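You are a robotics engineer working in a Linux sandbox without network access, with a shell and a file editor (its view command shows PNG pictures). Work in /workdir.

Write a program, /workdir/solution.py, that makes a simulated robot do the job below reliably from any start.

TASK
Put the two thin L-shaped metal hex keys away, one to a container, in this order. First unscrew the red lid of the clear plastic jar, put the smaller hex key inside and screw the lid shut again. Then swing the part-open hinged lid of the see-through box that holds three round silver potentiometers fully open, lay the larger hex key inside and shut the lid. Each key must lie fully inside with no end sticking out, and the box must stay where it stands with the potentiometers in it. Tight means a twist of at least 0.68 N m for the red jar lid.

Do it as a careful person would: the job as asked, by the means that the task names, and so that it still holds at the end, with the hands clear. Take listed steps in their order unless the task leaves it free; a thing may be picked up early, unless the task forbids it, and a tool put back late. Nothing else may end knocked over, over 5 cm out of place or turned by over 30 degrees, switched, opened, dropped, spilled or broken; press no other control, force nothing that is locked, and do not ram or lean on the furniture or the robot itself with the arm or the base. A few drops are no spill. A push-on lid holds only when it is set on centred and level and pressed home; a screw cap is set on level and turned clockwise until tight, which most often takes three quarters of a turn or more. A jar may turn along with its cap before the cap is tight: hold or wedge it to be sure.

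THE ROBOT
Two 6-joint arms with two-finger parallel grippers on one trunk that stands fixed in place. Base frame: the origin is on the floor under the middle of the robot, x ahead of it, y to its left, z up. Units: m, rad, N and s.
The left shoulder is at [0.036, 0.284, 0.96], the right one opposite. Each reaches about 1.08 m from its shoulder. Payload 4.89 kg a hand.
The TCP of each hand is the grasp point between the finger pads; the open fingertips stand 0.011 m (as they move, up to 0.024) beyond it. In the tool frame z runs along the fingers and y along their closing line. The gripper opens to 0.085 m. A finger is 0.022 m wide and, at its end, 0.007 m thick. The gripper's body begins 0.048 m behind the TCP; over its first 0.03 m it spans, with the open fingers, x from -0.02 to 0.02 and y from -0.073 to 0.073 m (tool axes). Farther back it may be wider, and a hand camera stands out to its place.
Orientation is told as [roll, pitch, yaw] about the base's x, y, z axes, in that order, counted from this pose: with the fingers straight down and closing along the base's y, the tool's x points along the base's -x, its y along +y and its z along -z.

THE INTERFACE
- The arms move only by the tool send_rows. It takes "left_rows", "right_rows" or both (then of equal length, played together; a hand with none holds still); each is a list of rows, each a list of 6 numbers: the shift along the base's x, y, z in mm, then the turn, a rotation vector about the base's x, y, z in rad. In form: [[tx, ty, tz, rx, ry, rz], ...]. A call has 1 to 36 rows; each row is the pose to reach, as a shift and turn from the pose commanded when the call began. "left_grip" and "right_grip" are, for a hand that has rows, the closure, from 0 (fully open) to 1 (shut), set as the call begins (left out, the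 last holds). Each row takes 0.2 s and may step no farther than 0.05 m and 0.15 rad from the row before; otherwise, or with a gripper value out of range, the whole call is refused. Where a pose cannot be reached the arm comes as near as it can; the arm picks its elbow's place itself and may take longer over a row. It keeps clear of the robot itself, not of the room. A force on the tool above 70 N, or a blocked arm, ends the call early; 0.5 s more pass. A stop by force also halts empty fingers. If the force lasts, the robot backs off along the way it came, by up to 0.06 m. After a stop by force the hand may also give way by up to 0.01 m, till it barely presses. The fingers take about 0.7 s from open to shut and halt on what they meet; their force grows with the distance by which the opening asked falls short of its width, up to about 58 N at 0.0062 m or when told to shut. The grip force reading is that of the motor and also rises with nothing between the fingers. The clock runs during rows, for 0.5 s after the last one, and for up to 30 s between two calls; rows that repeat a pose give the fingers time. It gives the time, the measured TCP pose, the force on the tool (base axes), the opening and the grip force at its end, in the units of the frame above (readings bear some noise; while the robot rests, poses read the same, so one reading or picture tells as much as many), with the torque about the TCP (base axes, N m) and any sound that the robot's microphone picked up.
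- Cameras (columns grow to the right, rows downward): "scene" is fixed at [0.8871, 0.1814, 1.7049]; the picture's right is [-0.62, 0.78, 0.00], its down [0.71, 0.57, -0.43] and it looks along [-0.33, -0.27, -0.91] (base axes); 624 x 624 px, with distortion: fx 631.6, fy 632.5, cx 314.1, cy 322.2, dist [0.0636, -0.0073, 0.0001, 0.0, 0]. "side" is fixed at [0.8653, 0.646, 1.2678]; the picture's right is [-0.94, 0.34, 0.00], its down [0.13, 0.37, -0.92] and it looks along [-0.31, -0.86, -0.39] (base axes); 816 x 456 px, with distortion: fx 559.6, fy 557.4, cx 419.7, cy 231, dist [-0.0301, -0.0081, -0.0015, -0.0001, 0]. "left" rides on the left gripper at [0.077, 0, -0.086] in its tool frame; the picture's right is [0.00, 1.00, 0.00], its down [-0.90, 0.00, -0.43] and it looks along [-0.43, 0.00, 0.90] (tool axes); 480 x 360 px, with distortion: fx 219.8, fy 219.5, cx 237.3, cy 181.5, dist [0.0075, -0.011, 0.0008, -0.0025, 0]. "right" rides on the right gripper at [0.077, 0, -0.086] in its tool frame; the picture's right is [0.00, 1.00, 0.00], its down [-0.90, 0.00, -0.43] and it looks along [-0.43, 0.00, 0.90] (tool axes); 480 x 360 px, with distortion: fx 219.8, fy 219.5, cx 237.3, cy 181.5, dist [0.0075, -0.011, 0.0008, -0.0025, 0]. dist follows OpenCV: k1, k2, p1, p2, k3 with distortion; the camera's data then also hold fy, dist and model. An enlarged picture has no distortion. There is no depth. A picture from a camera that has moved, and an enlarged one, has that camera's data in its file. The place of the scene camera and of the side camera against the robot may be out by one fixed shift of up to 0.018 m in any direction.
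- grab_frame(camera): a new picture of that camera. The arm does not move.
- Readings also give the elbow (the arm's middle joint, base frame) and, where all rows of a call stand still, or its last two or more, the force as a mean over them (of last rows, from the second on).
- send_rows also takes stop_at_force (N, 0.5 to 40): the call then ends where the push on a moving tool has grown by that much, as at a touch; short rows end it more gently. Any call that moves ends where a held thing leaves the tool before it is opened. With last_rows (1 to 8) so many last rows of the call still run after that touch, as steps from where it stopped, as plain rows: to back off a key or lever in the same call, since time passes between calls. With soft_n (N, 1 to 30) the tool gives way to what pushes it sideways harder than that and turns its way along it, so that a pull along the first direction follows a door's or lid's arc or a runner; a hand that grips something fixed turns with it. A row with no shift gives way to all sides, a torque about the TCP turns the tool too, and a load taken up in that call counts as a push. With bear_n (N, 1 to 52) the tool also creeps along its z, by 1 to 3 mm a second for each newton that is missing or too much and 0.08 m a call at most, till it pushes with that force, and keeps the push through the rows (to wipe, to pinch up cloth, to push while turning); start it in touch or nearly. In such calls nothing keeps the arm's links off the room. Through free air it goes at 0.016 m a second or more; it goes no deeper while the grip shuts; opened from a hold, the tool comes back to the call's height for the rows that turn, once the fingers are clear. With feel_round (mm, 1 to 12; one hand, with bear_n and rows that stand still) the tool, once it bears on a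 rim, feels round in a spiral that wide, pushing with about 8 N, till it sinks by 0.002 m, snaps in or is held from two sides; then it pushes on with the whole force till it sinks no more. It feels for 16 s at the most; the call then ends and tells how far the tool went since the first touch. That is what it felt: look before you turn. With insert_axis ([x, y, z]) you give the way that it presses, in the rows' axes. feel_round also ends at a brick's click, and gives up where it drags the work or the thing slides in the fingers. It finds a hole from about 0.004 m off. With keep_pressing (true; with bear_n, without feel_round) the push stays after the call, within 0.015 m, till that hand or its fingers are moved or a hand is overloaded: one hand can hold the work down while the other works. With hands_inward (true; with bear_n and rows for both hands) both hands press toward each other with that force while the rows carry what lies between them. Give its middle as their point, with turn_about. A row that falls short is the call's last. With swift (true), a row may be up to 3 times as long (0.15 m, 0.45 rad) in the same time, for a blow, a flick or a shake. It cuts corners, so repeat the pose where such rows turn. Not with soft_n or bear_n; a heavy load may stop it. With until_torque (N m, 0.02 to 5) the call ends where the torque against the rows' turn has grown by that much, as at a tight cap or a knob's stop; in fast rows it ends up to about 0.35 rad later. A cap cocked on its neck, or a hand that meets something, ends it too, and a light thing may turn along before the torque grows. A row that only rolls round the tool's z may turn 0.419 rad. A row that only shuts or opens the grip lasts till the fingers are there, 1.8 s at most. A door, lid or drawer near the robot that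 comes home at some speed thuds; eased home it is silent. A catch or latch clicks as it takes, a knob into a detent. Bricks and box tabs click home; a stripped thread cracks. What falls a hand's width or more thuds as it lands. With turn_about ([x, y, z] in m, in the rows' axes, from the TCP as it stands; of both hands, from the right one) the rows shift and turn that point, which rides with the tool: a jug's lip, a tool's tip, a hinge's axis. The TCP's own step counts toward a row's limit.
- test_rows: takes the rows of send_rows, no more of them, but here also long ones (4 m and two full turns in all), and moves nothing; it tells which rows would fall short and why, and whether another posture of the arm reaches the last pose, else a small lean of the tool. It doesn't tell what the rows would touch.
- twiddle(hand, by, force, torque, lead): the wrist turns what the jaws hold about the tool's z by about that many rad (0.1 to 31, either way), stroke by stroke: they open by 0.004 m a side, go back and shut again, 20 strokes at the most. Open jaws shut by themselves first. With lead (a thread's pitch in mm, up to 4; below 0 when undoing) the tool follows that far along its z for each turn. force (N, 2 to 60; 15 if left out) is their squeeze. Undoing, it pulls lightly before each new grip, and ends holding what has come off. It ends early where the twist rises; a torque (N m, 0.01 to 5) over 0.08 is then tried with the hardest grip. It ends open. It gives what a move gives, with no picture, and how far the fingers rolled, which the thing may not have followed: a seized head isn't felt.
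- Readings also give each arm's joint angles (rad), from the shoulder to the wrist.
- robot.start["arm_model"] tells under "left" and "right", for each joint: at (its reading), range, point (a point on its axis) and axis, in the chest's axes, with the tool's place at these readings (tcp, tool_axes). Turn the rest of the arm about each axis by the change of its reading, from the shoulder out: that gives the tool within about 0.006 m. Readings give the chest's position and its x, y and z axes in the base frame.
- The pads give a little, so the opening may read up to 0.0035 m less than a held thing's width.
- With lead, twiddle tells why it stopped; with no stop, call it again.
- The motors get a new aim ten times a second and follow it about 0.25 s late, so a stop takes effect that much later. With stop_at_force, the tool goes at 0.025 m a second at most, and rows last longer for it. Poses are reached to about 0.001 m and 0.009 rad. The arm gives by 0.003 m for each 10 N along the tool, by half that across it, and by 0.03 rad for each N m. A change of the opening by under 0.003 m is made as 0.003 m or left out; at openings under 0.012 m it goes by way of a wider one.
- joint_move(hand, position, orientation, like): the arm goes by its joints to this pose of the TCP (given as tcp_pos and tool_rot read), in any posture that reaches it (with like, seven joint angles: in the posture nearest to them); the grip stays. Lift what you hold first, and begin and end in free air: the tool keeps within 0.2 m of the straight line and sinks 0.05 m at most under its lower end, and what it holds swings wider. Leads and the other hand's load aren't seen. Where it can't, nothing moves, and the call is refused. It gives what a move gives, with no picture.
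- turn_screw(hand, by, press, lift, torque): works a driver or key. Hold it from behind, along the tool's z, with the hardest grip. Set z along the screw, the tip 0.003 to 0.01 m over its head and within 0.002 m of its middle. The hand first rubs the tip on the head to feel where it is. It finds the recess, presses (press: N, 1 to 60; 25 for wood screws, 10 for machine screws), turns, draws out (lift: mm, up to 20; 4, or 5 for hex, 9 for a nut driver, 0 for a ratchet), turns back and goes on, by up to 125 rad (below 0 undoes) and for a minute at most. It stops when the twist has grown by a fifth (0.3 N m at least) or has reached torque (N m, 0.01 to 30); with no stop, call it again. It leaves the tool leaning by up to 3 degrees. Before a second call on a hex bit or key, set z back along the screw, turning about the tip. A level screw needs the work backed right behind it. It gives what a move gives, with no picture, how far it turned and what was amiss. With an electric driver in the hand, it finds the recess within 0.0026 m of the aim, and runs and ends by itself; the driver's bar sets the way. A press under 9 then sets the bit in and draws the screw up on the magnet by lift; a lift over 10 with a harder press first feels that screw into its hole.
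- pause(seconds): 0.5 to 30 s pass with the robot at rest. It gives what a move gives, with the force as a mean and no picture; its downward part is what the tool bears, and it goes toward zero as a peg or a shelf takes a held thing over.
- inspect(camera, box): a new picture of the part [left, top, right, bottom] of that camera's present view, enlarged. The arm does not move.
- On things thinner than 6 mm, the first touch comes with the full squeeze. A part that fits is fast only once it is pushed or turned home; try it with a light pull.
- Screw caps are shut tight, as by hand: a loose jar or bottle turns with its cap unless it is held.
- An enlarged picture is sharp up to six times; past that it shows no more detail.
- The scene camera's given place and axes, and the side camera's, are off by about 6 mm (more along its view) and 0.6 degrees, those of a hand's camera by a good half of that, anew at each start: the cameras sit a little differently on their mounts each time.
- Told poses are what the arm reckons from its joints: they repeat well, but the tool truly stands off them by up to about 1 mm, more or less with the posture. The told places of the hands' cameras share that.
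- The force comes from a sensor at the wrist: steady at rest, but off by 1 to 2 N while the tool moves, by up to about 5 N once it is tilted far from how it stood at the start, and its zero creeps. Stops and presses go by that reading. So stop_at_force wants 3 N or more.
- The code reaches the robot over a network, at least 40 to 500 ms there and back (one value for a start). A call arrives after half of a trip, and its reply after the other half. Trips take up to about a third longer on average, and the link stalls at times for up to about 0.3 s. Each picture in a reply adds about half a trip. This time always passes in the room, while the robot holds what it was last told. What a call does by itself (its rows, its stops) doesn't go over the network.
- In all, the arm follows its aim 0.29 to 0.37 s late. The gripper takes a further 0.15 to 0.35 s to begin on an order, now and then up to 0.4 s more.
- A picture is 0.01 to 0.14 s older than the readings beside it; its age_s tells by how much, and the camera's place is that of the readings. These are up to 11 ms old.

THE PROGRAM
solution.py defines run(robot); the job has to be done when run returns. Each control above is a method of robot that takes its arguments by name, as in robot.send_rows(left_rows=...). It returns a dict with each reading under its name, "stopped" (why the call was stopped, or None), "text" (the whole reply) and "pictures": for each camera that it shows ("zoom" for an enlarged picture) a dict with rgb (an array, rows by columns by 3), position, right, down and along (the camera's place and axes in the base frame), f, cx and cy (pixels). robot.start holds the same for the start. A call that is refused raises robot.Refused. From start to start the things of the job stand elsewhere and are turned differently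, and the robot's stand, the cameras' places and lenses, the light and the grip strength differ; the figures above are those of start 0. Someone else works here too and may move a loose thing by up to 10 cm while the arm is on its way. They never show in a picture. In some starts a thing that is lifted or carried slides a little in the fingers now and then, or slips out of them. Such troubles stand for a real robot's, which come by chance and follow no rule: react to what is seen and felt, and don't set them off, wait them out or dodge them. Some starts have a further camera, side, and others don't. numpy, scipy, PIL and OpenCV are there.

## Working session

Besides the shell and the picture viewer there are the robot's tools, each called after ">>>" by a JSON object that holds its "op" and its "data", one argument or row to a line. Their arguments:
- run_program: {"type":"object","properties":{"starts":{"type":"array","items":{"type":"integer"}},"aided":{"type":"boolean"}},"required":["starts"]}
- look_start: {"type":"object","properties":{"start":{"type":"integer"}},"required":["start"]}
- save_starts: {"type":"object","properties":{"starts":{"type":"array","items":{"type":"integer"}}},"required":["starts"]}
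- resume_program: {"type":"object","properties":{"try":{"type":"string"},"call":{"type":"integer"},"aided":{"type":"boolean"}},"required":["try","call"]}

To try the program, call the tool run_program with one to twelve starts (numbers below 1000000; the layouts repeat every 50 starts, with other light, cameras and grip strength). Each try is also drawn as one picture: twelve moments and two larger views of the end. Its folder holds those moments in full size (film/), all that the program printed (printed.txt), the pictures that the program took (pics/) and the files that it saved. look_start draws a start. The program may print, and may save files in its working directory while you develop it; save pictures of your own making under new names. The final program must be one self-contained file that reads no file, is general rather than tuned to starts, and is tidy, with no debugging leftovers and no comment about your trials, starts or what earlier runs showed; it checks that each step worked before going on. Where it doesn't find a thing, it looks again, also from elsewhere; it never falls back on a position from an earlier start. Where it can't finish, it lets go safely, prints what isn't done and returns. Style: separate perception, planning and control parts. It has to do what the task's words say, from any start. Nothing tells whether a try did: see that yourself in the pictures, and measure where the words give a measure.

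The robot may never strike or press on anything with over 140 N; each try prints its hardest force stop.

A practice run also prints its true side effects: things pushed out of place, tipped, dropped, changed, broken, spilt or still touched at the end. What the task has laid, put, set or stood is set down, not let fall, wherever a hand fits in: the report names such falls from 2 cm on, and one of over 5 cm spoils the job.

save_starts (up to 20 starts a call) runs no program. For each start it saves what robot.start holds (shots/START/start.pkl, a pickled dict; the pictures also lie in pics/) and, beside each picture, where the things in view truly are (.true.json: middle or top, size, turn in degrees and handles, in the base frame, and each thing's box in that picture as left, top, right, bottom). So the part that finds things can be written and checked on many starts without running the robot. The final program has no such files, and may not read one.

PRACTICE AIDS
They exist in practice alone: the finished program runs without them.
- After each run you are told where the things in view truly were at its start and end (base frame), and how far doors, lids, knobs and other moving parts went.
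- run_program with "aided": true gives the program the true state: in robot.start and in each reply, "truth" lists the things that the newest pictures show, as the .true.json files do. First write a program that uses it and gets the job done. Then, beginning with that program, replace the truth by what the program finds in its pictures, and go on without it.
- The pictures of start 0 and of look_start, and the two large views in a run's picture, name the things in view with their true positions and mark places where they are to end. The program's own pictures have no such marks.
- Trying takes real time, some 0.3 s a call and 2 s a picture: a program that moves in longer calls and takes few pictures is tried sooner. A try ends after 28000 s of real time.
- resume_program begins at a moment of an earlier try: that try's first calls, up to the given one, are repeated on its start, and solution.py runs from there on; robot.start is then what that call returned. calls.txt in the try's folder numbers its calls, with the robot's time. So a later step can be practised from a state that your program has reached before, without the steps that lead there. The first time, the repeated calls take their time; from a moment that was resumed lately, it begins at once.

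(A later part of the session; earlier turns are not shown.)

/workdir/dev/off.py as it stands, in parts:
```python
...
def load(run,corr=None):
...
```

>>> {"op": "run_program", "data": {
  "starts": [403,405,411,416,420,424,431,437,442,449,502,544],
  "aided": false
}}

```text
start 403: the program ran to its end; ended at 569 s after 251 calls; force stops 0; side effects: none; picture: runs/036_start403/film.png
truly, at the start (base frame, m): plastic jar middle [0.82, -0.17, 0.903], turned -90.0 degrees; small hex key middle [0.91, -0.075, 0.862], turned 101.0 degrees; clear box lid middle [0.831, 0.03, 0.922], turned to 49.7 degrees (shut 0.0, open 120.0); large hex key middle [0.689, 0.03, 0.862], turned 92.0 degrees; clear parts box middle [0.82, 0.03, 0.878], turned -90.0 degrees; red jar lid middle [0.82, -0.17, 0.94], turned -90.0 degrees
truly, at the end (base frame, m): plastic jar middle [0.82, -0.17, 0.903], turned -92.0 degrees; small hex key middle [0.827, -0.189, 0.866], turned 66.0 degrees; clear box lid middle [0.819, 0.03, 0.898], turned to -0.0 degrees (shut 0.0, open 120.0); large hex key middle [0.814, 0.025, 0.877], turned 110.0 degrees; clear parts box middle [0.82, 0.03, 0.878], turned -90.0 degrees; long clamp handle middle [0.603, 0.627, 1.015], turned to -100.0 degrees (shut -540.0, open 1440.0); long clamp head middle [0.611, 0.62, 0.947], slid to 0.0 (shut -0.04, open 0.039); long clamp jaw middle [0.596, 0.63, 0.911], slid to -0.0005 (shut -0.003, open 0.008); vice jaw middle [0.621, 0.42, 0.812], slid to -0.0 (shut 0.0, open 0.1); long bass pickup middle [0.448, 0.816, 0.929], turned -90.0 degrees; black bass bridge middle [0.396, 0.778, 0.915], turned -87.0 degrees
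truly, parts that move: clear box lid turns from 0 (shut) to 120 (open) degrees: 49.7 at the start, -0 to 119.8 on the way, -0 at the end; long clamp handle turns from -540 (shut) to 1440 (open) degrees: -100 at the start, -100 to -100 on the way, -100 at the end; long clamp head slides from -40 (shut) to 39 (open) mm: 0 at the start, 0 to 0 on the way, 0 at the end; long clamp jaw slides from -3 (shut) to 8 (open) mm: -0.5 at the start, -0.5 to -0.5 on the way, -0.5 at the end; vice jaw slides from 0 (shut) to 100 (open) mm: -0 at the start, -0 to -0 on the way, -0 at the end; tape hook slides from 0 (shut) to 45 (open) mm: -0 at the start, -0 to -0 on the way, -0 at the end; potentiometer shaft turns from 0 (shut) to 300 (open) degrees: -0 at the start, -0 to -0 on the way, 0 at the end; potentiometer shaft turns from 0 (shut) to 300 (open) degrees: 0 at the start, 0 to 0 on the way, 0 at the end
Done: find the things.
Done: open the jar.
Done: put the small key into the jar.
The jar lid is tightened with 1.01 N m.
Done: screw the jar shut.
Done: open the box.
Done: lay the large key into the box.
Done: shut the box.
Done: draw the hands back.

start 405: the program ran to its end; ended at 776 s after 332 calls; force stops 0; side effects: none; picture: runs/036_start405/film.png
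truly, at the start (base frame, m): plastic jar middle [0.82, -0.12, 0.903], turned -90.0 degrees; small hex key middle [0.709, 0.093, 0.862], turned -179.0 degrees; clear box lid middle [0.831, 0.08, 0.922], turned to 49.7 degrees (shut 0.0, open 120.0); large hex key middle [0.851, -0.028, 0.862], turned 30.0 degrees; clear parts box middle [0.82, 0.08, 0.878], turned -90.0 degrees; red jar lid middle [0.82, -0.12, 0.94], turned -90.0 degrees; potentiometer shaft middle [0.823, 0.112, 0.887], turned to -0.0 degrees (shut 0.0, open 300.0); potentiometer shaft middle [0.823, 0.081, 0.887], turned to 0.0 degrees (shut 0.0, open 300.0); volume potentiometer middle [0.82, 0.112, 0.873], turned -90.0 degrees; tape hook middle [0.743, 0.403, 0.872], slid to -0.0 (shut 0.0, open 0.045); potentiometer shaft middle [0.823, 0.05, 0.887], turned to -0.0 degrees (shut 0.0, open 300.0); volume potentiometer middle [0.82, 0.081, 0.873], turned -82.0 degrees; volume potentiometer middle [0.82, 0.049, 0.873], turned -74.0 degrees
truly, at the end (base frame, m): plastic jar middle [0.82, -0.121, 0.903], turned -92.0 degrees; small hex key middle [0.837, -0.127, 0.866], turned 138.0 degrees; clear box lid middle [0.822, 0.079, 0.898], turned to -0.0 degrees (shut 0.0, open 120.0); large hex key middle [0.816, 0.071, 0.877], turned 122.0 degrees; clear parts box middle [0.823, 0.079, 0.878], turned -87.0 degrees; long clamp handle middle [0.603, 0.677, 1.015], turned to -100.0 degrees (shut -540.0, open 1440.0); long clamp head middle [0.611, 0.67, 0.947], slid to 0.0 (shut -0.04, open 0.039); long clamp jaw middle [0.596, 0.681, 0.911], slid to -0.0005 (shut -0.003, open 0.008); vice jaw middle [0.621, 0.47, 0.812], slid to -0.0 (shut 0.0, open 0.1); tape hook middle [0.743, 0.403, 0.872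], slid to -0.0 (shut 0.0, open 0.045)
truly, parts that move: clear box lid turns from 0 (shut) to 120 (open) degrees: 49.7 at the start, -0 to 119.6 on the way, -0 at the end; potentiometer shaft turns from 0 (shut) to 300 (open) degrees: -0 at the start, -0 to -0 on the way, 0 at the end; potentiometer shaft turns from 0 (shut) to 300 (open) degrees: 0 at the start, 0 to 0 on the way, 0 at the end; tape hook slides from 0 (shut) to 45 (open) mm: -0 at the start, -0 to -0 on the way, -0 at the end; potentiometer shaft turns from 0 (shut) to 300 (open) degrees: -0 at the start, -0 to -0 on the way, 0 at the end; long clamp handle turns from -540 (shut) to 1440 (open) degrees: -100 at the start, -100 to -100 on the way, -100 at the end; long clamp head slides from -40 (shut) to 39 (open) mm: 0 at the start, 0 to 0 on the way, 0 at the end; long clamp jaw slides from -3 (shut) to 8 (open) mm: -0.5 at the start, -0.5 to -0.5 on the way, -0.5 at the end
Done: find the things.
Done: open the jar.
Done: put the small key into the jar.
The jar lid is tightened with 1.04 N m.
Done: screw the jar shut.
Done: open the box.
Trouble with "lay the large key into the box": the large hex key is not in the left hand.
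Trouble with "lay the large key into the box": the left hand did not get to [0.816 0.1   0.933]: stopped in row 5 (left hand): the held thing left the tool; the commanded pose is now the measured one.
Done: lay the large key into the box.
Done: shut the box.
Done: draw the hands back.

start 411: the program ran to its end; ended at 557 s after 256 calls; force stops 0; side effects: none; picture: runs/036_start411/film.png
truly, at the start (base frame, m): plastic jar middle [0.77, -0.22, 0.903], turned -90.0 degrees; small hex key middle [0.649, -0.104, 0.862], turned -69.0 degrees; clear box lid middle [0.781, -0.02, 0.922], turned to 49.7 degrees (shut 0.0, open 120.0); large hex key middle [0.628, 0.145, 0.862], turned 41.0 degrees; clear parts box middle [0.77, -0.02, 0.878], turned -90.0 degrees
truly, at the end (base frame, m): plastic jar middle [0.771, -0.221, 0.903], turned -92.0 degrees; small hex key middle [0.786, -0.216, 0.866], turned 163.0 degrees; clear box lid middle [0.769, -0.02, 0.898], turned to -0.0 degrees (shut 0.0, open 120.0); large hex key middle [0.767, -0.024, 0.874], turned 119.0 degrees; clear parts box middle [0.77, -0.02, 0.878], turned -90.0 degrees; long clamp handle middle [0.553, 0.577, 1.015], turned to -100.0 degrees (shut -540.0, open 1440.0); long clamp head middle [0.561, 0.57, 0.947], slid to 0.0 (shut -0.04, open 0.039); long clamp jaw middle [0.546, 0.58, 0.911], slid to -0.0005 (shut -0.003, open 0.008); long bass pickup middle [0.398, 0.766, 0.929], turned -90.0 degrees; vice jaw middle [0.571, 0.37, 0.812], slid to -0.0 (shut 0.0, open 0.1); black bass bridge middle [0.346, 0.728, 0.915], turned -87.0 degrees; long bar clamp middle [0.536, 0.594, 0.8], turned -90.0 degrees; oak routing template middle [0.497, 0.768,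 0.912], turned -90.0 degrees; bass guitar body middle [0.505, 0.729, 0.893], turned -90.0 degrees; tape hook middle [0.693, 0.302, 0.872], slid to -0.0 (shut 0.0, open 0.045); small tape measure middle [0.715, 0.334, 0.873], turned -90.0 degrees
truly, parts that move: clear box lid turns from 0 (shut) to 120 (open) degrees: 49.7 at the start, -0 to 120 on the way, -0 at the end; long clamp handle turns from -540 (shut) to 1440 (open) degrees: -100 at the start, -100 to -100 on the way, -100 at the end; long clamp head slides from -40 (shut) to 39 (open) mm: 0 at the start, 0 to 0 on the way, 0 at the end; long clamp jaw slides from -3 (shut) to 8 (open) mm: -0.5 at the start, -0.5 to -0.5 on the way, -0.5 at the end; vice jaw slides from 0 (shut) to 100 (open) mm: -0 at the start, -0 to -0 on the way, -0 at the end; tape hook slides from 0 (shut) to 45 (open) mm: -0 at the start, -0 to -0 on the way, -0 at the end; potentiometer shaft turns from 0 (shut) to 300 (open) degrees: -0 at the start, -0 to -0 on the way, 0 at the end; potentiometer shaft turns from 0 (shut) to 300 (open) degrees: 0 at the start, 0 to 0 on the way, 0 at the end
Done: find the things.
Done: open the jar.
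Done: put the small key into the jar.
The jar lid is tightened with 1.03 N m.
Done: screw the jar shut.
Done: open the box.
Done: lay the large key into the box.
Done: shut the box.
Done: draw the hands back.

start 416: the program ran to its end; ended at 542 s after 246 calls; force stops 0; side effects: none; picture: runs/036_start416/film.png
truly, at the start (base frame, m): plastic jar middle [0.82, -0.17, 0.903], turned -90.0 degrees; small hex key middle [0.866, -0.095, 0.862], turned 175.0 degrees; clear box lid middle [0.831, 0.03, 0.922], turned to 49.7 degrees (shut 0.0, open 120.0); large hex key middle [0.692, 0.212, 0.862], turned 135.0 degrees; clear parts box middle [0.82, 0.03, 0.878], turned -90.0 degrees; tape hook middle [0.743, 0.352, 0.872], slid to -0.0 (shut 0.0, open 0.045); long clamp handle middle [0.603, 0.627, 1.015], turned to -100.0 degrees (shut -540.0, open 1440.0)
truly, at the end (base frame, m): plastic jar middle [0.819, -0.173, 0.903], turned -93.0 degrees; small hex key middle [0.828, -0.173, 0.872], turned 74.0 degrees; clear box lid middle [0.819, 0.03, 0.898], turned to -0.0 degrees (shut 0.0, open 120.0); large hex key middle [0.814, 0.027, 0.877], turned 121.0 degrees; clear parts box middle [0.82, 0.03, 0.878], turned -90.0 degrees; long clamp handle middle [0.603, 0.627, 1.015], turned to -100.0 degrees (shut -540.0, open 1440.0); long clamp head middle [0.611, 0.62, 0.947], slid to 0.0 (shut -0.04, open 0.039); long clamp jaw middle [0.596, 0.63, 0.911], slid to -0.0005 (shut -0.003, open 0.008); vice jaw middle [0.621, 0.42, 0.812], slid to -0.0 (shut 0.0, open 0.1); long bass pickup middle [0.448, 0.816, 0.929], turned -90.0 degrees; black bass bridge middle [0.396, 0.778, 0.915], turned -87.0 degrees
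truly, parts that move: clear box lid turns from 0 (shut) to 120 (open) degrees: 49.7 at the start, -0 to 120 on the way, -0 at the end; tape hook slides from 0 (shut) to 45 (open) mm: -0 at the start, -0 to -0 on the way, -0 at the end; long clamp handle turns from -540 (shut) to 1440 (open) degrees: -100 at the start, -100 to -100 on the way, -100 at the end; long clamp head slides from -40 (shut) to 39 (open) mm: 0 at the start, 0 to 0 on the way, 0 at the end; long clamp jaw slides from -3 (shut) to 8 (open) mm: -0.5 at the start, -0.5 to -0.5 on the way, -0.5 at the end; vice jaw slides from 0 (shut) to 100 (open) mm: -0 at the start, -0 to -0 on the way, -0 at the end; potentiometer shaft turns from 0 (shut) to 300 (open) degrees: -0 at the start, -0 to -0 on the way, 0 at the end; potentiometer shaft turns from 0 (shut) to 300 (open) degrees: 0 at the start, 0 to 0 on the way, 0 at the end
Done: find the things.
Done: open the jar.
Done: put the small key into the jar.
The jar lid is tightened with 1.07 N m.
Done: screw the jar shut.
Done: open the box.
Done: lay the large key into the box.
Done: shut the box.
Done: draw the hands back.

start 420: the program ran to its end; ended at 783 s after 292 calls; force stops 0; side effects: none; picture: runs/036_start420/film.png
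truly, at the start (base frame, m): plastic jar middle [0.77, -0.17, 0.903], turned -90.0 degrees; small hex key middle [0.776, -0.078, 0.862], turned 103.0 degrees; clear box lid middle [0.781, 0.03, 0.922], turned to 49.7 degrees (shut 0.0, open 120.0); large hex key middle [0.654, 0.012, 0.862], turned -6.0 degrees; clear parts box middle [0.77, 0.03, 0.878], turned -90.0 degrees; red jar lid middle [0.77, -0.17, 0.94], turned -90.0 degrees
truly, at the end (base frame, m): plastic jar middle [0.77, -0.17, 0.903], turned -91.0 degrees; small hex key middle [0.763, -0.185, 0.866], turned -173.0 degrees; clear box lid middle [0.769, 0.03, 0.898], turned to -0.0 degrees (shut 0.0, open 120.0); large hex key middle [0.769, 0.025, 0.874], turned 111.0 degrees; clear parts box middle [0.77, 0.03, 0.878], turned -90.0 degrees; long clamp handle middle [0.553, 0.627, 1.015], turned to -100.0 degrees (shut -540.0, open 1440.0); long clamp head middle [0.561, 0.62, 0.947], slid to 0.0 (shut -0.04, open 0.039); long clamp jaw middle [0.546, 0.63, 0.911], slid to -0.0005 (shut -0.003, open 0.008); vice jaw middle [0.571, 0.42, 0.812], slid to -0.0 (shut 0.0, open 0.1); tape hook middle [0.693, 0.352, 0.872], slid to -0.0 (shut 0.0, open 0.045); small tape measure middle [0.715, 0.384, 0.873], turned -90.0 degrees; long bar clamp middle [0.536, 0.644, 0.8], turned -90.0 degrees; long bass pickup middle [0.398, 0.816, 0.929], turned -90.0 degrees; black bass bridge middle [0.346, 0.778, 0.915], turned -87.0 degrees
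truly, parts that move: clear box lid turns from 0 (shut) to 120 (open) degrees: 49.7 at the start, -0 to 118.7 on the way, -0 at the end; long clamp handle turns from -540 (shut) to 1440 (open) degrees: -100 at the start, -100 to -100 on the way, -100 at the end; long clamp head slides from -40 (shut) to 39 (open) mm: 0 at the start, 0 to 0 on the way, 0 at the end; long clamp jaw slides from -3 (shut) to 8 (open) mm: -0.5 at the start, -0.5 to -0.5 on the way, -0.5 at the end; vice jaw slides from 0 (shut) to 100 (open) mm: -0 at the start, -0 to -0 on the way, -0 at the end; tape hook slides from 0 (shut) to 45 (open) mm: -0 at the start, -0 to -0 on the way, -0 at the end; potentiometer shaft turns from 0 (shut) to 300 (open) degrees: -0 at the start, -0 to -0 on the way, 0 at the end; potentiometer shaft turns from 0 (shut) to 300 (open) degrees: 0 at the start, 0 to 0 on the way, 0 at the end
Done: find the things.
Done: open the jar.
Trouble with "put the small key into the jar": the right hand did not get to [ 0.727 -0.344  0.919]: stopped in row 6 (right hand): the held thing left the tool; the commanded pose is now the measured one.
Done: put the small key into the jar.
The jar lid is tightened with 1.04 N m.
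Done: screw the jar shut.
Done: open the box.
Done: lay the large key into the box.
Done: shut the box.
Done: draw the hands back.

start 424: the program ran to its end; ended at 686 s after 261 calls; force stops 0; side effects: none; picture: runs/036_start424/film.png
truly, at the start (base frame, m): plastic jar middle [0.87, -0.17, 0.903], turned -90.0 degrees; small hex key middle [0.742, -0.216, 0.862], turned 89.0 degrees; clear box lid middle [0.881, 0.03, 0.922], turned to 49.7 degrees (shut 0.0, open 120.0); large hex key middle [0.734, 0.061, 0.862], turned 113.0 degrees; clear parts box middle [0.87, 0.03, 0.878], turned -90.0 degrees; tape hook middle [0.793, 0.352, 0.872], slid to -0.0 (shut 0.0, open 0.045); potentiometer shaft middle [0.873, 0.062, 0.887], turned to -0.0 degrees (shut 0.0, open 300.0)
truly, at the end (base frame, m): plastic jar middle [0.869, -0.172, 0.903], turned -93.0 degrees; small hex key middle [0.884, -0.177, 0.866], turned 145.0 degrees; clear box lid middle [0.869, 0.03, 0.898], turned to -0.0 degrees (shut 0.0, open 120.0); large hex key middle [0.858, 0.026, 0.866], turned 120.0 degrees; clear parts box middle [0.87, 0.03, 0.878], turned -90.0 degrees; long clamp handle middle [0.653, 0.627, 1.015], turned to -100.0 degrees (shut -540.0, open 1440.0); long clamp head middle [0.661, 0.62, 0.947], slid to 0.0 (shut -0.04, open 0.039); long clamp jaw middle [0.646, 0.63, 0.911], slid to -0.0005 (shut -0.003, open 0.008); black bass bridge middle [0.446, 0.778, 0.915], turned -87.0 degrees; long bass pickup middle [0.498, 0.816, 0.929], turned -90.0 degrees; vice jaw middle [0.671, 0.42, 0.812], slid to -0.0 (shut 0.0, open 0.1)
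truly, parts that move: clear box lid turns from 0 (shut) to 120 (open) degrees: 49.7 at the start, -0 to 119.4 on the way, -0 at the end; tape hook slides from 0 (shut) to 45 (open) mm: -0 at the start, -0 to -0 on the way, -0 at the end; potentiometer shaft turns from 0 (shut) to 300 (open) degrees: -0 at the start, -0 to -0 on the way, -0 at the end; long clamp handle turns from -540 (shut) to 1440 (open) degrees: -100 at the start, -100 to -100 on the way, -100 at the end; long clamp head slides from -40 (shut) to 39 (open) mm: 0 at the start, 0 to 0 on the way, 0 at the end; long clamp jaw slides from -3 (shut) to 8 (open) mm: -0.5 at the start, -0.5 to -0.5 on the way, -0.5 at the end; vice jaw slides from 0 (shut) to 100 (open) mm: -0 at the start, -0 to -0 on the way, -0 at the end; potentiometer shaft turns from 0 (shut) to 300 (open) degrees: -0 at the start, -0 to -0 on the way, 0 at the end
Done: find the things.
Done: open the jar.
Done: put the small key into the jar.
The jar lid is tightened with 1.06 N m.
Done: screw the jar shut.
Done: open the box.
Done: lay the large key into the box.
Done: shut the box.
Done: draw the hands back.

start 431: the program ran to its end; ended at 834 s after 389 calls; force stops 0; side effects: none; picture: runs/036_start431/film.png
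truly, at the start (base frame, m): plastic jar middle [0.82, -0.17, 0.903], turned -90.0 degrees; small hex key middle [0.71, -0.048, 0.862], turned -145.0 degrees; clear box lid middle [0.831, 0.03, 0.922], turned to 49.7 degrees (shut 0.0, open 120.0); large hex key middle [0.725, 0.025, 0.862], turned 37.0 degrees; clear parts box middle [0.82, 0.03, 0.878], turned -90.0 degrees; tape hook middle [0.743, 0.352, 0.872], slid to -0.0 (shut 0.0, open 0.045); small tape measure middle [0.765, 0.384, 0.873], turned -90.0 degrees; vice jaw middle [0.621, 0.42, 0.812], slid to -0.0 (shut 0.0, open 0.1); potentiometer shaft middle [0.823, 0.062, 0.887], turned to -0.0 degrees (shut 0.0, open 300.0)
truly, at the end (base frame, m): plastic jar middle [0.82, -0.17, 0.903], turned -91.0 degrees; small hex key middle [0.812, -0.187, 0.866], turned 115.0 degrees; clear box lid middle [0.819, 0.03, 0.898], turned to -0.0 degrees (shut 0.0, open 120.0); large hex key middle [0.815, 0.019, 0.876], turned 103.0 degrees; clear parts box middle [0.82, 0.03, 0.878], turned -90.0 degrees; vice jaw middle [0.621, 0.42, 0.812], slid to -0.0 (shut 0.0, open 0.1); tape hook middle [0.743, 0.352, 0.872], slid to -0.0 (shut 0.0, open 0.045)
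truly, parts that move: clear box lid turns from 0 (shut) to 120 (open) degrees: 49.7 at the start, -0 to 120 on the way, -0 at the end; tape hook slides from 0 (shut) to 45 (open) mm: -0 at the start, -0 to -0 on the way, -0 at the end; vice jaw slides from 0 (shut) to 100 (open) mm: -0 at the start, -0 to -0 on the way, -0 at the end; potentiometer shaft turns from 0 (shut) to 300 (open) degrees: -0 at the start, -0 to -0 on the way, -0 at the end; long clamp head slides from -40 (shut) to 39 (open) mm: 0 at the start, 0 to 0 on the way, 0 at the end; long clamp jaw slides from -3 (shut) to 8 (open) mm: -0.5 at the start, -0.5 to -0.5 on the way, -0.5 at the end; potentiometer shaft turns from 0 (shut) to 300 (open) degrees: -0 at the start, -0 to -0 on the way, 0 at the end; potentiometer shaft turns from 0 (shut) to 300 (open) degrees: 0 at the start, 0 to 0 on the way, 0 at the end
Done: find the things.
Done: open the jar.
Trouble with "put the small key into the jar": the right hand did not get to [ 0.761 -0.334  0.918]: stopped in row 16 (right hand): the held thing left the tool; the commanded pose is now the measured one.
Trouble with "put the small key into the jar": the right hand did not get to [ 0.761 -0.334  0.918]: stopped in row 11 (right hand): the held thing left the tool; the commanded pose is now the measured one.
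Done: put the small key into the jar.
The jar lid is tightened with 1.06 N m.
Done: screw the jar shut.
Done: open the box.
Done: lay the large key into the box.
Done: shut the box.
Done: draw the hands back.

start 437: the program ran to its end; ended at 571 s after 244 calls; force stops 0; side effects: none; picture: runs/036_start437/film.png
truly, at the start (base frame, m): plastic jar middle [0.82, -0.17, 0.903], turned -90.0 degrees; small hex key middle [0.898, -0.069, 0.862], turned 50.0 degrees; clear box lid middle [0.831, 0.03, 0.922], turned to 49.7 degrees (shut 0.0, open 120.0); large hex key middle [0.847, 0.22, 0.862], turned -165.0 degrees; clear parts box middle [0.82, 0.03, 0.878], turned -90.0 degrees; red jar lid middle [0.82, -0.17, 0.94], turned -90.0 degrees; tape hook middle [0.743, 0.352, 0.872], slid to -0.0 (shut 0.0, open 0.045); small tape measure middle [0.765, 0.384, 0.873], turned -90.0 degrees; long clamp handle middle [0.603, 0.627, 1.015], turned to -100.0 degrees (shut -540.0, open 1440.0)
truly, at the end (base frame, m): plastic jar middle [0.82, -0.171, 0.903], turned -92.0 degrees; small hex key middle [0.836, -0.184, 0.866], turned 100.0 degrees; clear box lid middle [0.819, 0.03, 0.898], turned to -0.0 degrees (shut 0.0, open 120.0); large hex key middle [0.815, 0.026, 0.874], turned 118.0 degrees; clear parts box middle [0.82, 0.03, 0.878], turned -90.0 degrees; vice jaw middle [0.621, 0.42, 0.812], slid to -0.0 (shut 0.0, open 0.1)
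truly, parts that move: clear box lid turns from 0 (shut) to 120 (open) degrees: 49.7 at the start, -0 to 118.5 on the way, -0 at the end; tape hook slides from 0 (shut) to 45 (open) mm: -0 at the start, -0 to -0 on the way, -0 at the end; long clamp handle turns from -540 (shut) to 1440 (open) degrees: -100 at the start, -100 to -100 on the way, -100 at the end; long clamp head slides from -40 (shut) to 39 (open) mm: 0 at the start, 0 to 0 on the way, 0 at the end; long clamp jaw slides from -3 (shut) to 8 (open) mm: -0.5 at the start, -0.5 to -0.5 on the way, -0.5 at the end; vice jaw slides from 0 (shut) to 100 (open) mm: -0 at the start, -0 to -0 on the way, -0 at the end; potentiometer shaft turns from 0 (shut) to 300 (open) degrees: -0 at the start, -0 to -0 on the way, 0 at the end; potentiometer shaft turns from 0 (shut) to 300 (open) degrees: 0 at the start, 0 to 0 on the way, 0 at the end
Done: find the things.
Done: open the jar.
Done: put the small key into the jar.
The jar lid is tightened with 1.04 N m.
Done: screw the jar shut.
Done: open the box.
Done: lay the large key into the box.
Done: shut the box.
Done: draw the hands back.

start 442: the program ran to its end; ended at 696 s after 323 calls; force stops 0; side effects: none; picture: runs/036_start442/film.png
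truly, at the start (base frame, m): plastic jar middle [0.87, -0.12, 0.903], turned -90.0 degrees; small hex key middle [0.795, 0.056, 0.862], turned -25.0 degrees; clear box lid middle [0.881, 0.08, 0.922], turned to 49.7 degrees (shut 0.0, open 120.0); large hex key middle [0.757, 0.237, 0.862], turned -144.0 degrees; clear parts box middle [0.87, 0.08, 0.878], turned -90.0 degrees
truly, at the end (base frame, m): plastic jar middle [0.87, -0.122, 0.903], turned -93.0 degrees; small hex key middle [0.851, -0.122, 0.866], turned -30.0 degrees; clear box lid middle [0.869, 0.08, 0.898], turned to -0.0 degrees (shut 0.0, open 120.0); large hex key middle [0.869, 0.076, 0.874], turned 120.0 degrees; clear parts box middle [0.87, 0.08, 0.878], turned -90.0 degrees; long clamp handle middle [0.653, 0.677, 1.015], turned to -100.0 degrees (shut -540.0, open 1440.0); long clamp head middle [0.661, 0.67, 0.947], slid to 0.0 (shut -0.04, open 0.039); long clamp jaw middle [0.646, 0.681, 0.911], slid to -0.0005 (shut -0.003, open 0.008); vice jaw middle [0.671, 0.47, 0.812], slid to -0.0 (shut 0.0, open 0.1)
truly, parts that move: clear box lid turns from 0 (shut) to 120 (open) degrees: 49.7 at the start, -0 to 120 on the way, -0 at the end; long clamp handle turns from -540 (shut) to 1440 (open) degrees: -100 at the start, -100 to -100 on the way, -100 at the end; long clamp head slides from -40 (shut) to 39 (open) mm: 0 at the start, 0 to 0 on the way, 0 at the end; long clamp jaw slides from -3 (shut) to 8 (open) mm: -0.5 at the start, -0.5 to -0.5 on the way, -0.5 at the end; vice jaw slides from 0 (shut) to 100 (open) mm: -0 at the start, -0 to -0 on the way, -0 at the end; tape hook slides from 0 (shut) to 45 (open) mm: -0 at the start, -0 to -0 on the way, -0 at the end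; tester switch turns from -12 (shut) to 12 (open) degrees: -12 at the start, -12 to -12 on the way, -12 at the end; router switch turns from -12 (shut) to 12 (open) degrees: -12 at the start, -12 to -12 on the way, -12 at the end
Done: find the things.
Done: open the jar.
Trouble with "put the small key into the jar": the small hex key is not in the right hand.
Trouble with "put the small key into the jar": the right hand did not get to [ 0.823 -0.27   0.917]: stopped in row 9 (right hand): the held thing left the tool; the commanded pose is now the measured one.
Done: put the small key into the jar.
The jar lid is tightened with 1.08 N m.
Done: screw the jar shut.
Done: open the box.
Done: lay the large key into the box.
Done: shut the box.
Done: draw the hands back.

start 449: the program ran to its end; ended at 572 s after 235 calls; force stops 0; side effects: none; picture: runs/036_start449/film.png
truly, at the start (base frame, m): plastic jar middle [0.77, -0.17, 0.903], turned -90.0 degrees; small hex key middle [0.778, -0.276, 0.862], turned -84.0 degrees; clear box lid middle [0.781, 0.03, 0.922], turned to 49.7 degrees (shut 0.0, open 120.0); large hex key middle [0.645, 0.088, 0.862], turned -5.0 degrees; clear parts box middle [0.77, 0.03, 0.878], turned -90.0 degrees; red jar lid middle [0.77, -0.17, 0.94], turned -90.0 degrees
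truly, at the end (base frame, m): plastic jar middle [0.77, -0.167, 0.903], turned -91.0 degrees; small hex key middle [0.78, -0.154, 0.871], turned 145.0 degrees; clear box lid middle [0.769, 0.03, 0.898], turned to -0.0 degrees (shut 0.0, open 120.0); large hex key middle [0.754, 0.021, 0.872], turned 114.0 degrees; clear parts box middle [0.77, 0.03, 0.878], turned -90.0 degrees; long clamp handle middle [0.553, 0.627, 1.015], turned to -100.0 degrees (shut -540.0, open 1440.0); long clamp head middle [0.561, 0.62, 0.947], slid to 0.0 (shut -0.04, open 0.039); long clamp jaw middle [0.546, 0.63, 0.911], slid to -0.0005 (shut -0.003, open 0.008); vice jaw middle [0.571, 0.42, 0.812], slid to -0.0 (shut 0.0, open 0.1); tape hook middle [0.693, 0.352, 0.872], slid to -0.0 (shut 0.0, open 0.045); small tape measure middle [0.715, 0.384, 0.873], turned -90.0 degrees; long bar clamp middle [0.536, 0.644, 0.8], turned -90.0 degrees; long bass pickup middle [0.398, 0.816, 0.929], turned -90.0 degrees; black bass bridge middle [0.346, 0.778, 0.915], turned -87.0 degrees
truly, parts that move: clear box lid turns from 0 (shut) to 120 (open) degrees: 49.7 at the start, -0 to 120 on the way, -0 at the end; long clamp handle turns from -540 (shut) to 1440 (open) degrees: -100 at the start, -100 to -100 on the way, -100 at the end; long clamp head slides from -40 (shut) to 39 (open) mm: 0 at the start, 0 to 0 on the way, 0 at the end; long clamp jaw slides from -3 (shut) to 8 (open) mm: -0.5 at the start, -0.5 to -0.5 on the way, -0.5 at the end; vice jaw slides from 0 (shut) to 100 (open) mm: -0 at the start, -0 to -0 on the way, -0 at the end; tape hook slides from 0 (shut) to 45 (open) mm: -0 at the start, -0 to -0 on the way, -0 at the end; tester switch turns from -12 (shut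) to 12 (open) degrees: -12 at the start, -12 to -12 on the way, -12 at the end; router switch turns from -12 (shut) to 12 (open) degrees: -12 at the start, -12 to -12 on the way, -12 at the end
Done: find the things.
Done: open the jar.
Done: put the small key into the jar.
The jar lid is tightened with 1.01 N m.
Done: screw the jar shut.
Done: open the box.
Done: lay the large key into the box.
Done: shut the box.
Done: draw the hands back.

start 502: the program ran to its end; ended at 657 s after 266 calls; force stops 0; side effects: none; picture: runs/036_start502/film.png
truly, at the start (base frame, m): plastic jar middle [0.82, -0.17, 0.903], turned -90.0 degrees; small hex key middle [0.715, -0.249, 0.862], turned 178.0 degrees; clear box lid middle [0.831, 0.03, 0.922], turned to 49.7 degrees (shut 0.0, open 120.0); large hex key middle [0.691, -0.086, 0.862], turned 3.0 degrees; clear parts box middle [0.82, 0.03, 0.878], turned -90.0 degrees; red jar lid middle [0.82, -0.17, 0.94], turned -90.0 degrees
truly, at the end (base frame, m): plastic jar middle [0.821, -0.171, 0.903], turned -92.0 degrees; small hex key middle [0.835, -0.177, 0.866], turned 137.0 degrees; clear box lid middle [0.819, 0.03, 0.898], turned to -0.0 degrees (shut 0.0, open 120.0); large hex key middle [0.82, 0.024, 0.874], turned 121.0 degrees; clear parts box middle [0.82, 0.03, 0.878], turned -90.0 degrees; long clamp handle middle [0.603, 0.627, 1.015], turned to -100.0 degrees (shut -540.0, open 1440.0); long clamp head middle [0.611, 0.62, 0.947], slid to 0.0 (shut -0.04, open 0.039); long clamp jaw middle [0.596, 0.631, 0.911], slid to -0.0005 (shut -0.003, open 0.008); vice jaw middle [0.621, 0.42, 0.812], slid to -0.0 (shut 0.0, open 0.1); long bass pickup middle [0.447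, 0.816, 0.929], turned -90.0 degrees; black bass bridge middle [0.396, 0.778, 0.915], turned -87.0 degrees
truly, parts that move: clear box lid turns from 0 (shut) to 120 (open) degrees: 49.7 at the start, -0 to 120 on the way, -0 at the end; long clamp handle turns from -540 (shut) to 1440 (open) degrees: -100 at the start, -100 to -100 on the way, -100 at the end; long clamp head slides from -40 (shut) to 39 (open) mm: 0 at the start, 0 to 0 on the way, 0 at the end; long clamp jaw slides from -3 (shut) to 8 (open) mm: -0.5 at the start, -0.5 to -0.5 on the way, -0.5 at the end; vice jaw slides from 0 (shut) to 100 (open) mm: -0 at the start, -0 to -0 on the way, -0 at the end; potentiometer shaft turns from 0 (shut) to 300 (open) degrees: -0 at the start, -0 to -0 on the way, 0 at the end; potentiometer shaft turns from 0 (shut) to 300 (open) degrees: 0 at the start, 0 to 0 on the way, 0 at the end; tape hook slides from 0 (shut) to 45 (open) mm: -0 at the start, -0 to -0 on the way, -0 at the end
Done: find the things.
Done: open the jar.
Done: put the small key into the jar.
The jar lid is tightened with 1.02 N m.
Done: screw the jar shut.
Done: open the box.
Done: lay the large key into the box.
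Done: shut the box.
Done: draw the hands back.

start 544: the program ran to its end; ended at 568 s after 254 calls; force stops 0; side effects: none; picture: runs/036_start544/film.png
truly, at the start (base frame, m): plastic jar middle [0.77, -0.22, 0.903], turned -90.0 degrees; small hex key middle [0.635, -0.012, 0.862], turned -168.0 degrees; clear box lid middle [0.781, -0.02, 0.922], turned to 49.7 degrees (shut 0.0, open 120.0); large hex key middle [0.75, 0.124, 0.862], turned -52.0 degrees; clear parts box middle [0.77, -0.02, 0.878], turned -90.0 degrees; red jar lid middle [0.77, -0.22, 0.94], turned -90.0 degrees
truly, at the end (base frame, m): plastic jar middle [0.771, -0.221, 0.903], turned -91.0 degrees; small hex key middle [0.78, -0.218, 0.866], turned 110.0 degrees; clear box lid middle [0.769, -0.02, 0.898], turned to -0.0 degrees (shut 0.0, open 120.0); large hex key middle [0.768, -0.024, 0.874], turned 119.0 degrees; clear parts box middle [0.77, -0.02, 0.878], turned -90.0 degrees; long clamp handle middle [0.553, 0.577, 1.015], turned to -100.0 degrees (shut -540.0, open 1440.0); long clamp head middle [0.561, 0.57, 0.947], slid to 0.0 (shut -0.04, open 0.039); long clamp jaw middle [0.546, 0.58, 0.911], slid to -0.0005 (shut -0.003, open 0.008); vice jaw middle [0.571, 0.37, 0.812], slid to -0.0 (shut 0.0, open 0.1); long bar clamp middle [0.536, 0.594, 0.8], turned -90.0 degrees; oak routing template middle [0.497, 0.768, 0.912], turned -90.0 degrees; bass guitar body middle [0.505, 0.729, 0.893], turned -90.0 degrees; tape hook middle [0.693, 0.302, 0.872], slid to -0.0 (shut 0.0, open 0.045); small tape measure middle [0.715, 0.334, 0.873], turned -90.0 degrees
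truly, parts that move: clear box lid turns from 0 (shut) to 120 (open) degrees: 49.7 at the start, -0 to 118.4 on the way, -0 at the end; long clamp handle turns from -540 (shut) to 1440 (open) degrees: -100 at the start, -100 to -100 on the way, -100 at the end; long clamp head slides from -40 (shut) to 39 (open) mm: 0 at the start, 0 to 0 on the way, 0 at the end; long clamp jaw slides from -3 (shut) to 8 (open) mm: -0.5 at the start, -0.5 to -0.5 on the way, -0.5 at the end; vice jaw slides from 0 (shut) to 100 (open) mm: -0 at the start, -0 to -0 on the way, -0 at the end; tape hook slides from 0 (shut) to 45 (open) mm: -0 at the start, -0 to -0 on the way, -0 at the end; potentiometer shaft turns from 0 (shut) to 300 (open) degrees: -0 at the start, -0 to -0 on the way, 0 at the end; potentiometer shaft turns from 0 (shut) to 300 (open) degrees: 0 at the start, 0 to 0 on the way, 0 at the end
Done: find the things.
Done: open the jar.
Done: put the small key into the jar.
The jar lid is tightened with 1.03 N m.
Done: screw the jar shut.
Done: open the box.
Done: lay the large key into the box.
Done: shut the box.
Done: draw the hands back.
```

```bash
cd /workdir; cp solution.py /tmp/solution_036.py; rm -rf /tmp/src_036; cp -r src /tmp/src_036; cat > /tmp/d4.py <<'E'
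import glob,cv2,numpy as np,json,os
ims=[]
for d in sorted(glob.glob('/workdir/runs/036_start*')):
    im=cv2.imread(sorted(glob.glob(d+'/film/*.png'))[-1])
    b,g,r=im.astype(int).transpose(2,0,1); m=np.uint8((r>120)&(r>1.6*g)&(r>1.3*b)&(abs(b-g)<40))
    n,_,st,c=cv2.connectedComponentsWithStats(m); i=1+st[1:,4].argmax(); x,y=c[i]
    j=json.load(open(d+'/pics/000_scene.json')); dy=np.array([j['right'][1],j['down'][1]])
    x,y=np.array([x,y])+75*dy/np.hypot(*dy)
    crop=cv2.getRectSubPix(im,(250,250),(float(x),float(y))); crop=cv2.resize(crop,(440,440),interpolation=cv2.INTER_CUBIC)
    cv2.putText(crop,d[-3:],(5,22),0,0.8,(0,255,0),2); ims.append(crop)
cv2.imwrite('/tmp/m.png',np.vstack([np.hstack(ims[i:i+4]) for i in range(0,12,4)]))
E
python /tmp/d4.py; cat dev/endcheck.py; sed -n 1,66p src/15_shapes.py | grep -n "JAR\|BOX\|KEY" | head -20
```

```text
# end state per try, from the logged truth and readings
exec(open('/workdir/dev/off.py').read())
ims=[]
for f in sorted(glob.glob(f'/workdir/runs/{sys.argv[1]}_*/log.pkl')):
    run=f.split('/')[3]; log,ex=getlog(run); T=log[-1]['truth']
    tt=[e for e in log if 'tighten' in e['tag']]
    if not tt: print(run,'-'); continue
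    side='right'; z=[e['state'][side+'_ft_torque'][2] for e in tt]
    l,j=T['red jar lid'],T['plastic jar']
    print(run[4:],'lid-jar',(1000*(np.array(l['centre'])-j['centre'])).round(),'tilt',l['tilt'],'twist %.2f'%(z[-1]-z[1]),'key tilt',T['large hex key']['tilt'],T['large hex key']['foot_top_z'])
    V,L=load2(run); v=[v for v in V.values() if 'box_is_shut' in v.tag]
    if v:
        v=v[-1]; c=np.array(T['clear parts box']['centre']); col,_=v.sample(Sheet.around(c,0.07,0.0004).points(0.875))
        im=bgr(topview(col)); cv2.putText(im,run[9:],(5,25),0,0.8,(255,0,0),2); ims.append(im)
show(ims,size=300,cols=4)
43:JAR_RADIUS, JAR_HEIGHT, JAR_FLOOR, NECK_RADIUS = 0.040, 0.086, 0.004, 0.031
45:LID_RADIUS, LID_HEIGHT, SHUT_JAR_HEIGHT = 0.0365, 0.018, 0.089
48:BOX_HALF = np.array([0.031, 0.0525])
49:BOX_HEIGHT, BOX_WALL = 0.036, 0.002
63:SMALL_KEY = KeySize('small hex key', 0.0385, 0.0205, 0.003)
64:LARGE_KEY = KeySize('large hex key', 0.058, 0.0265, 0.004)
65:KEY_BEND = radians(85)
```

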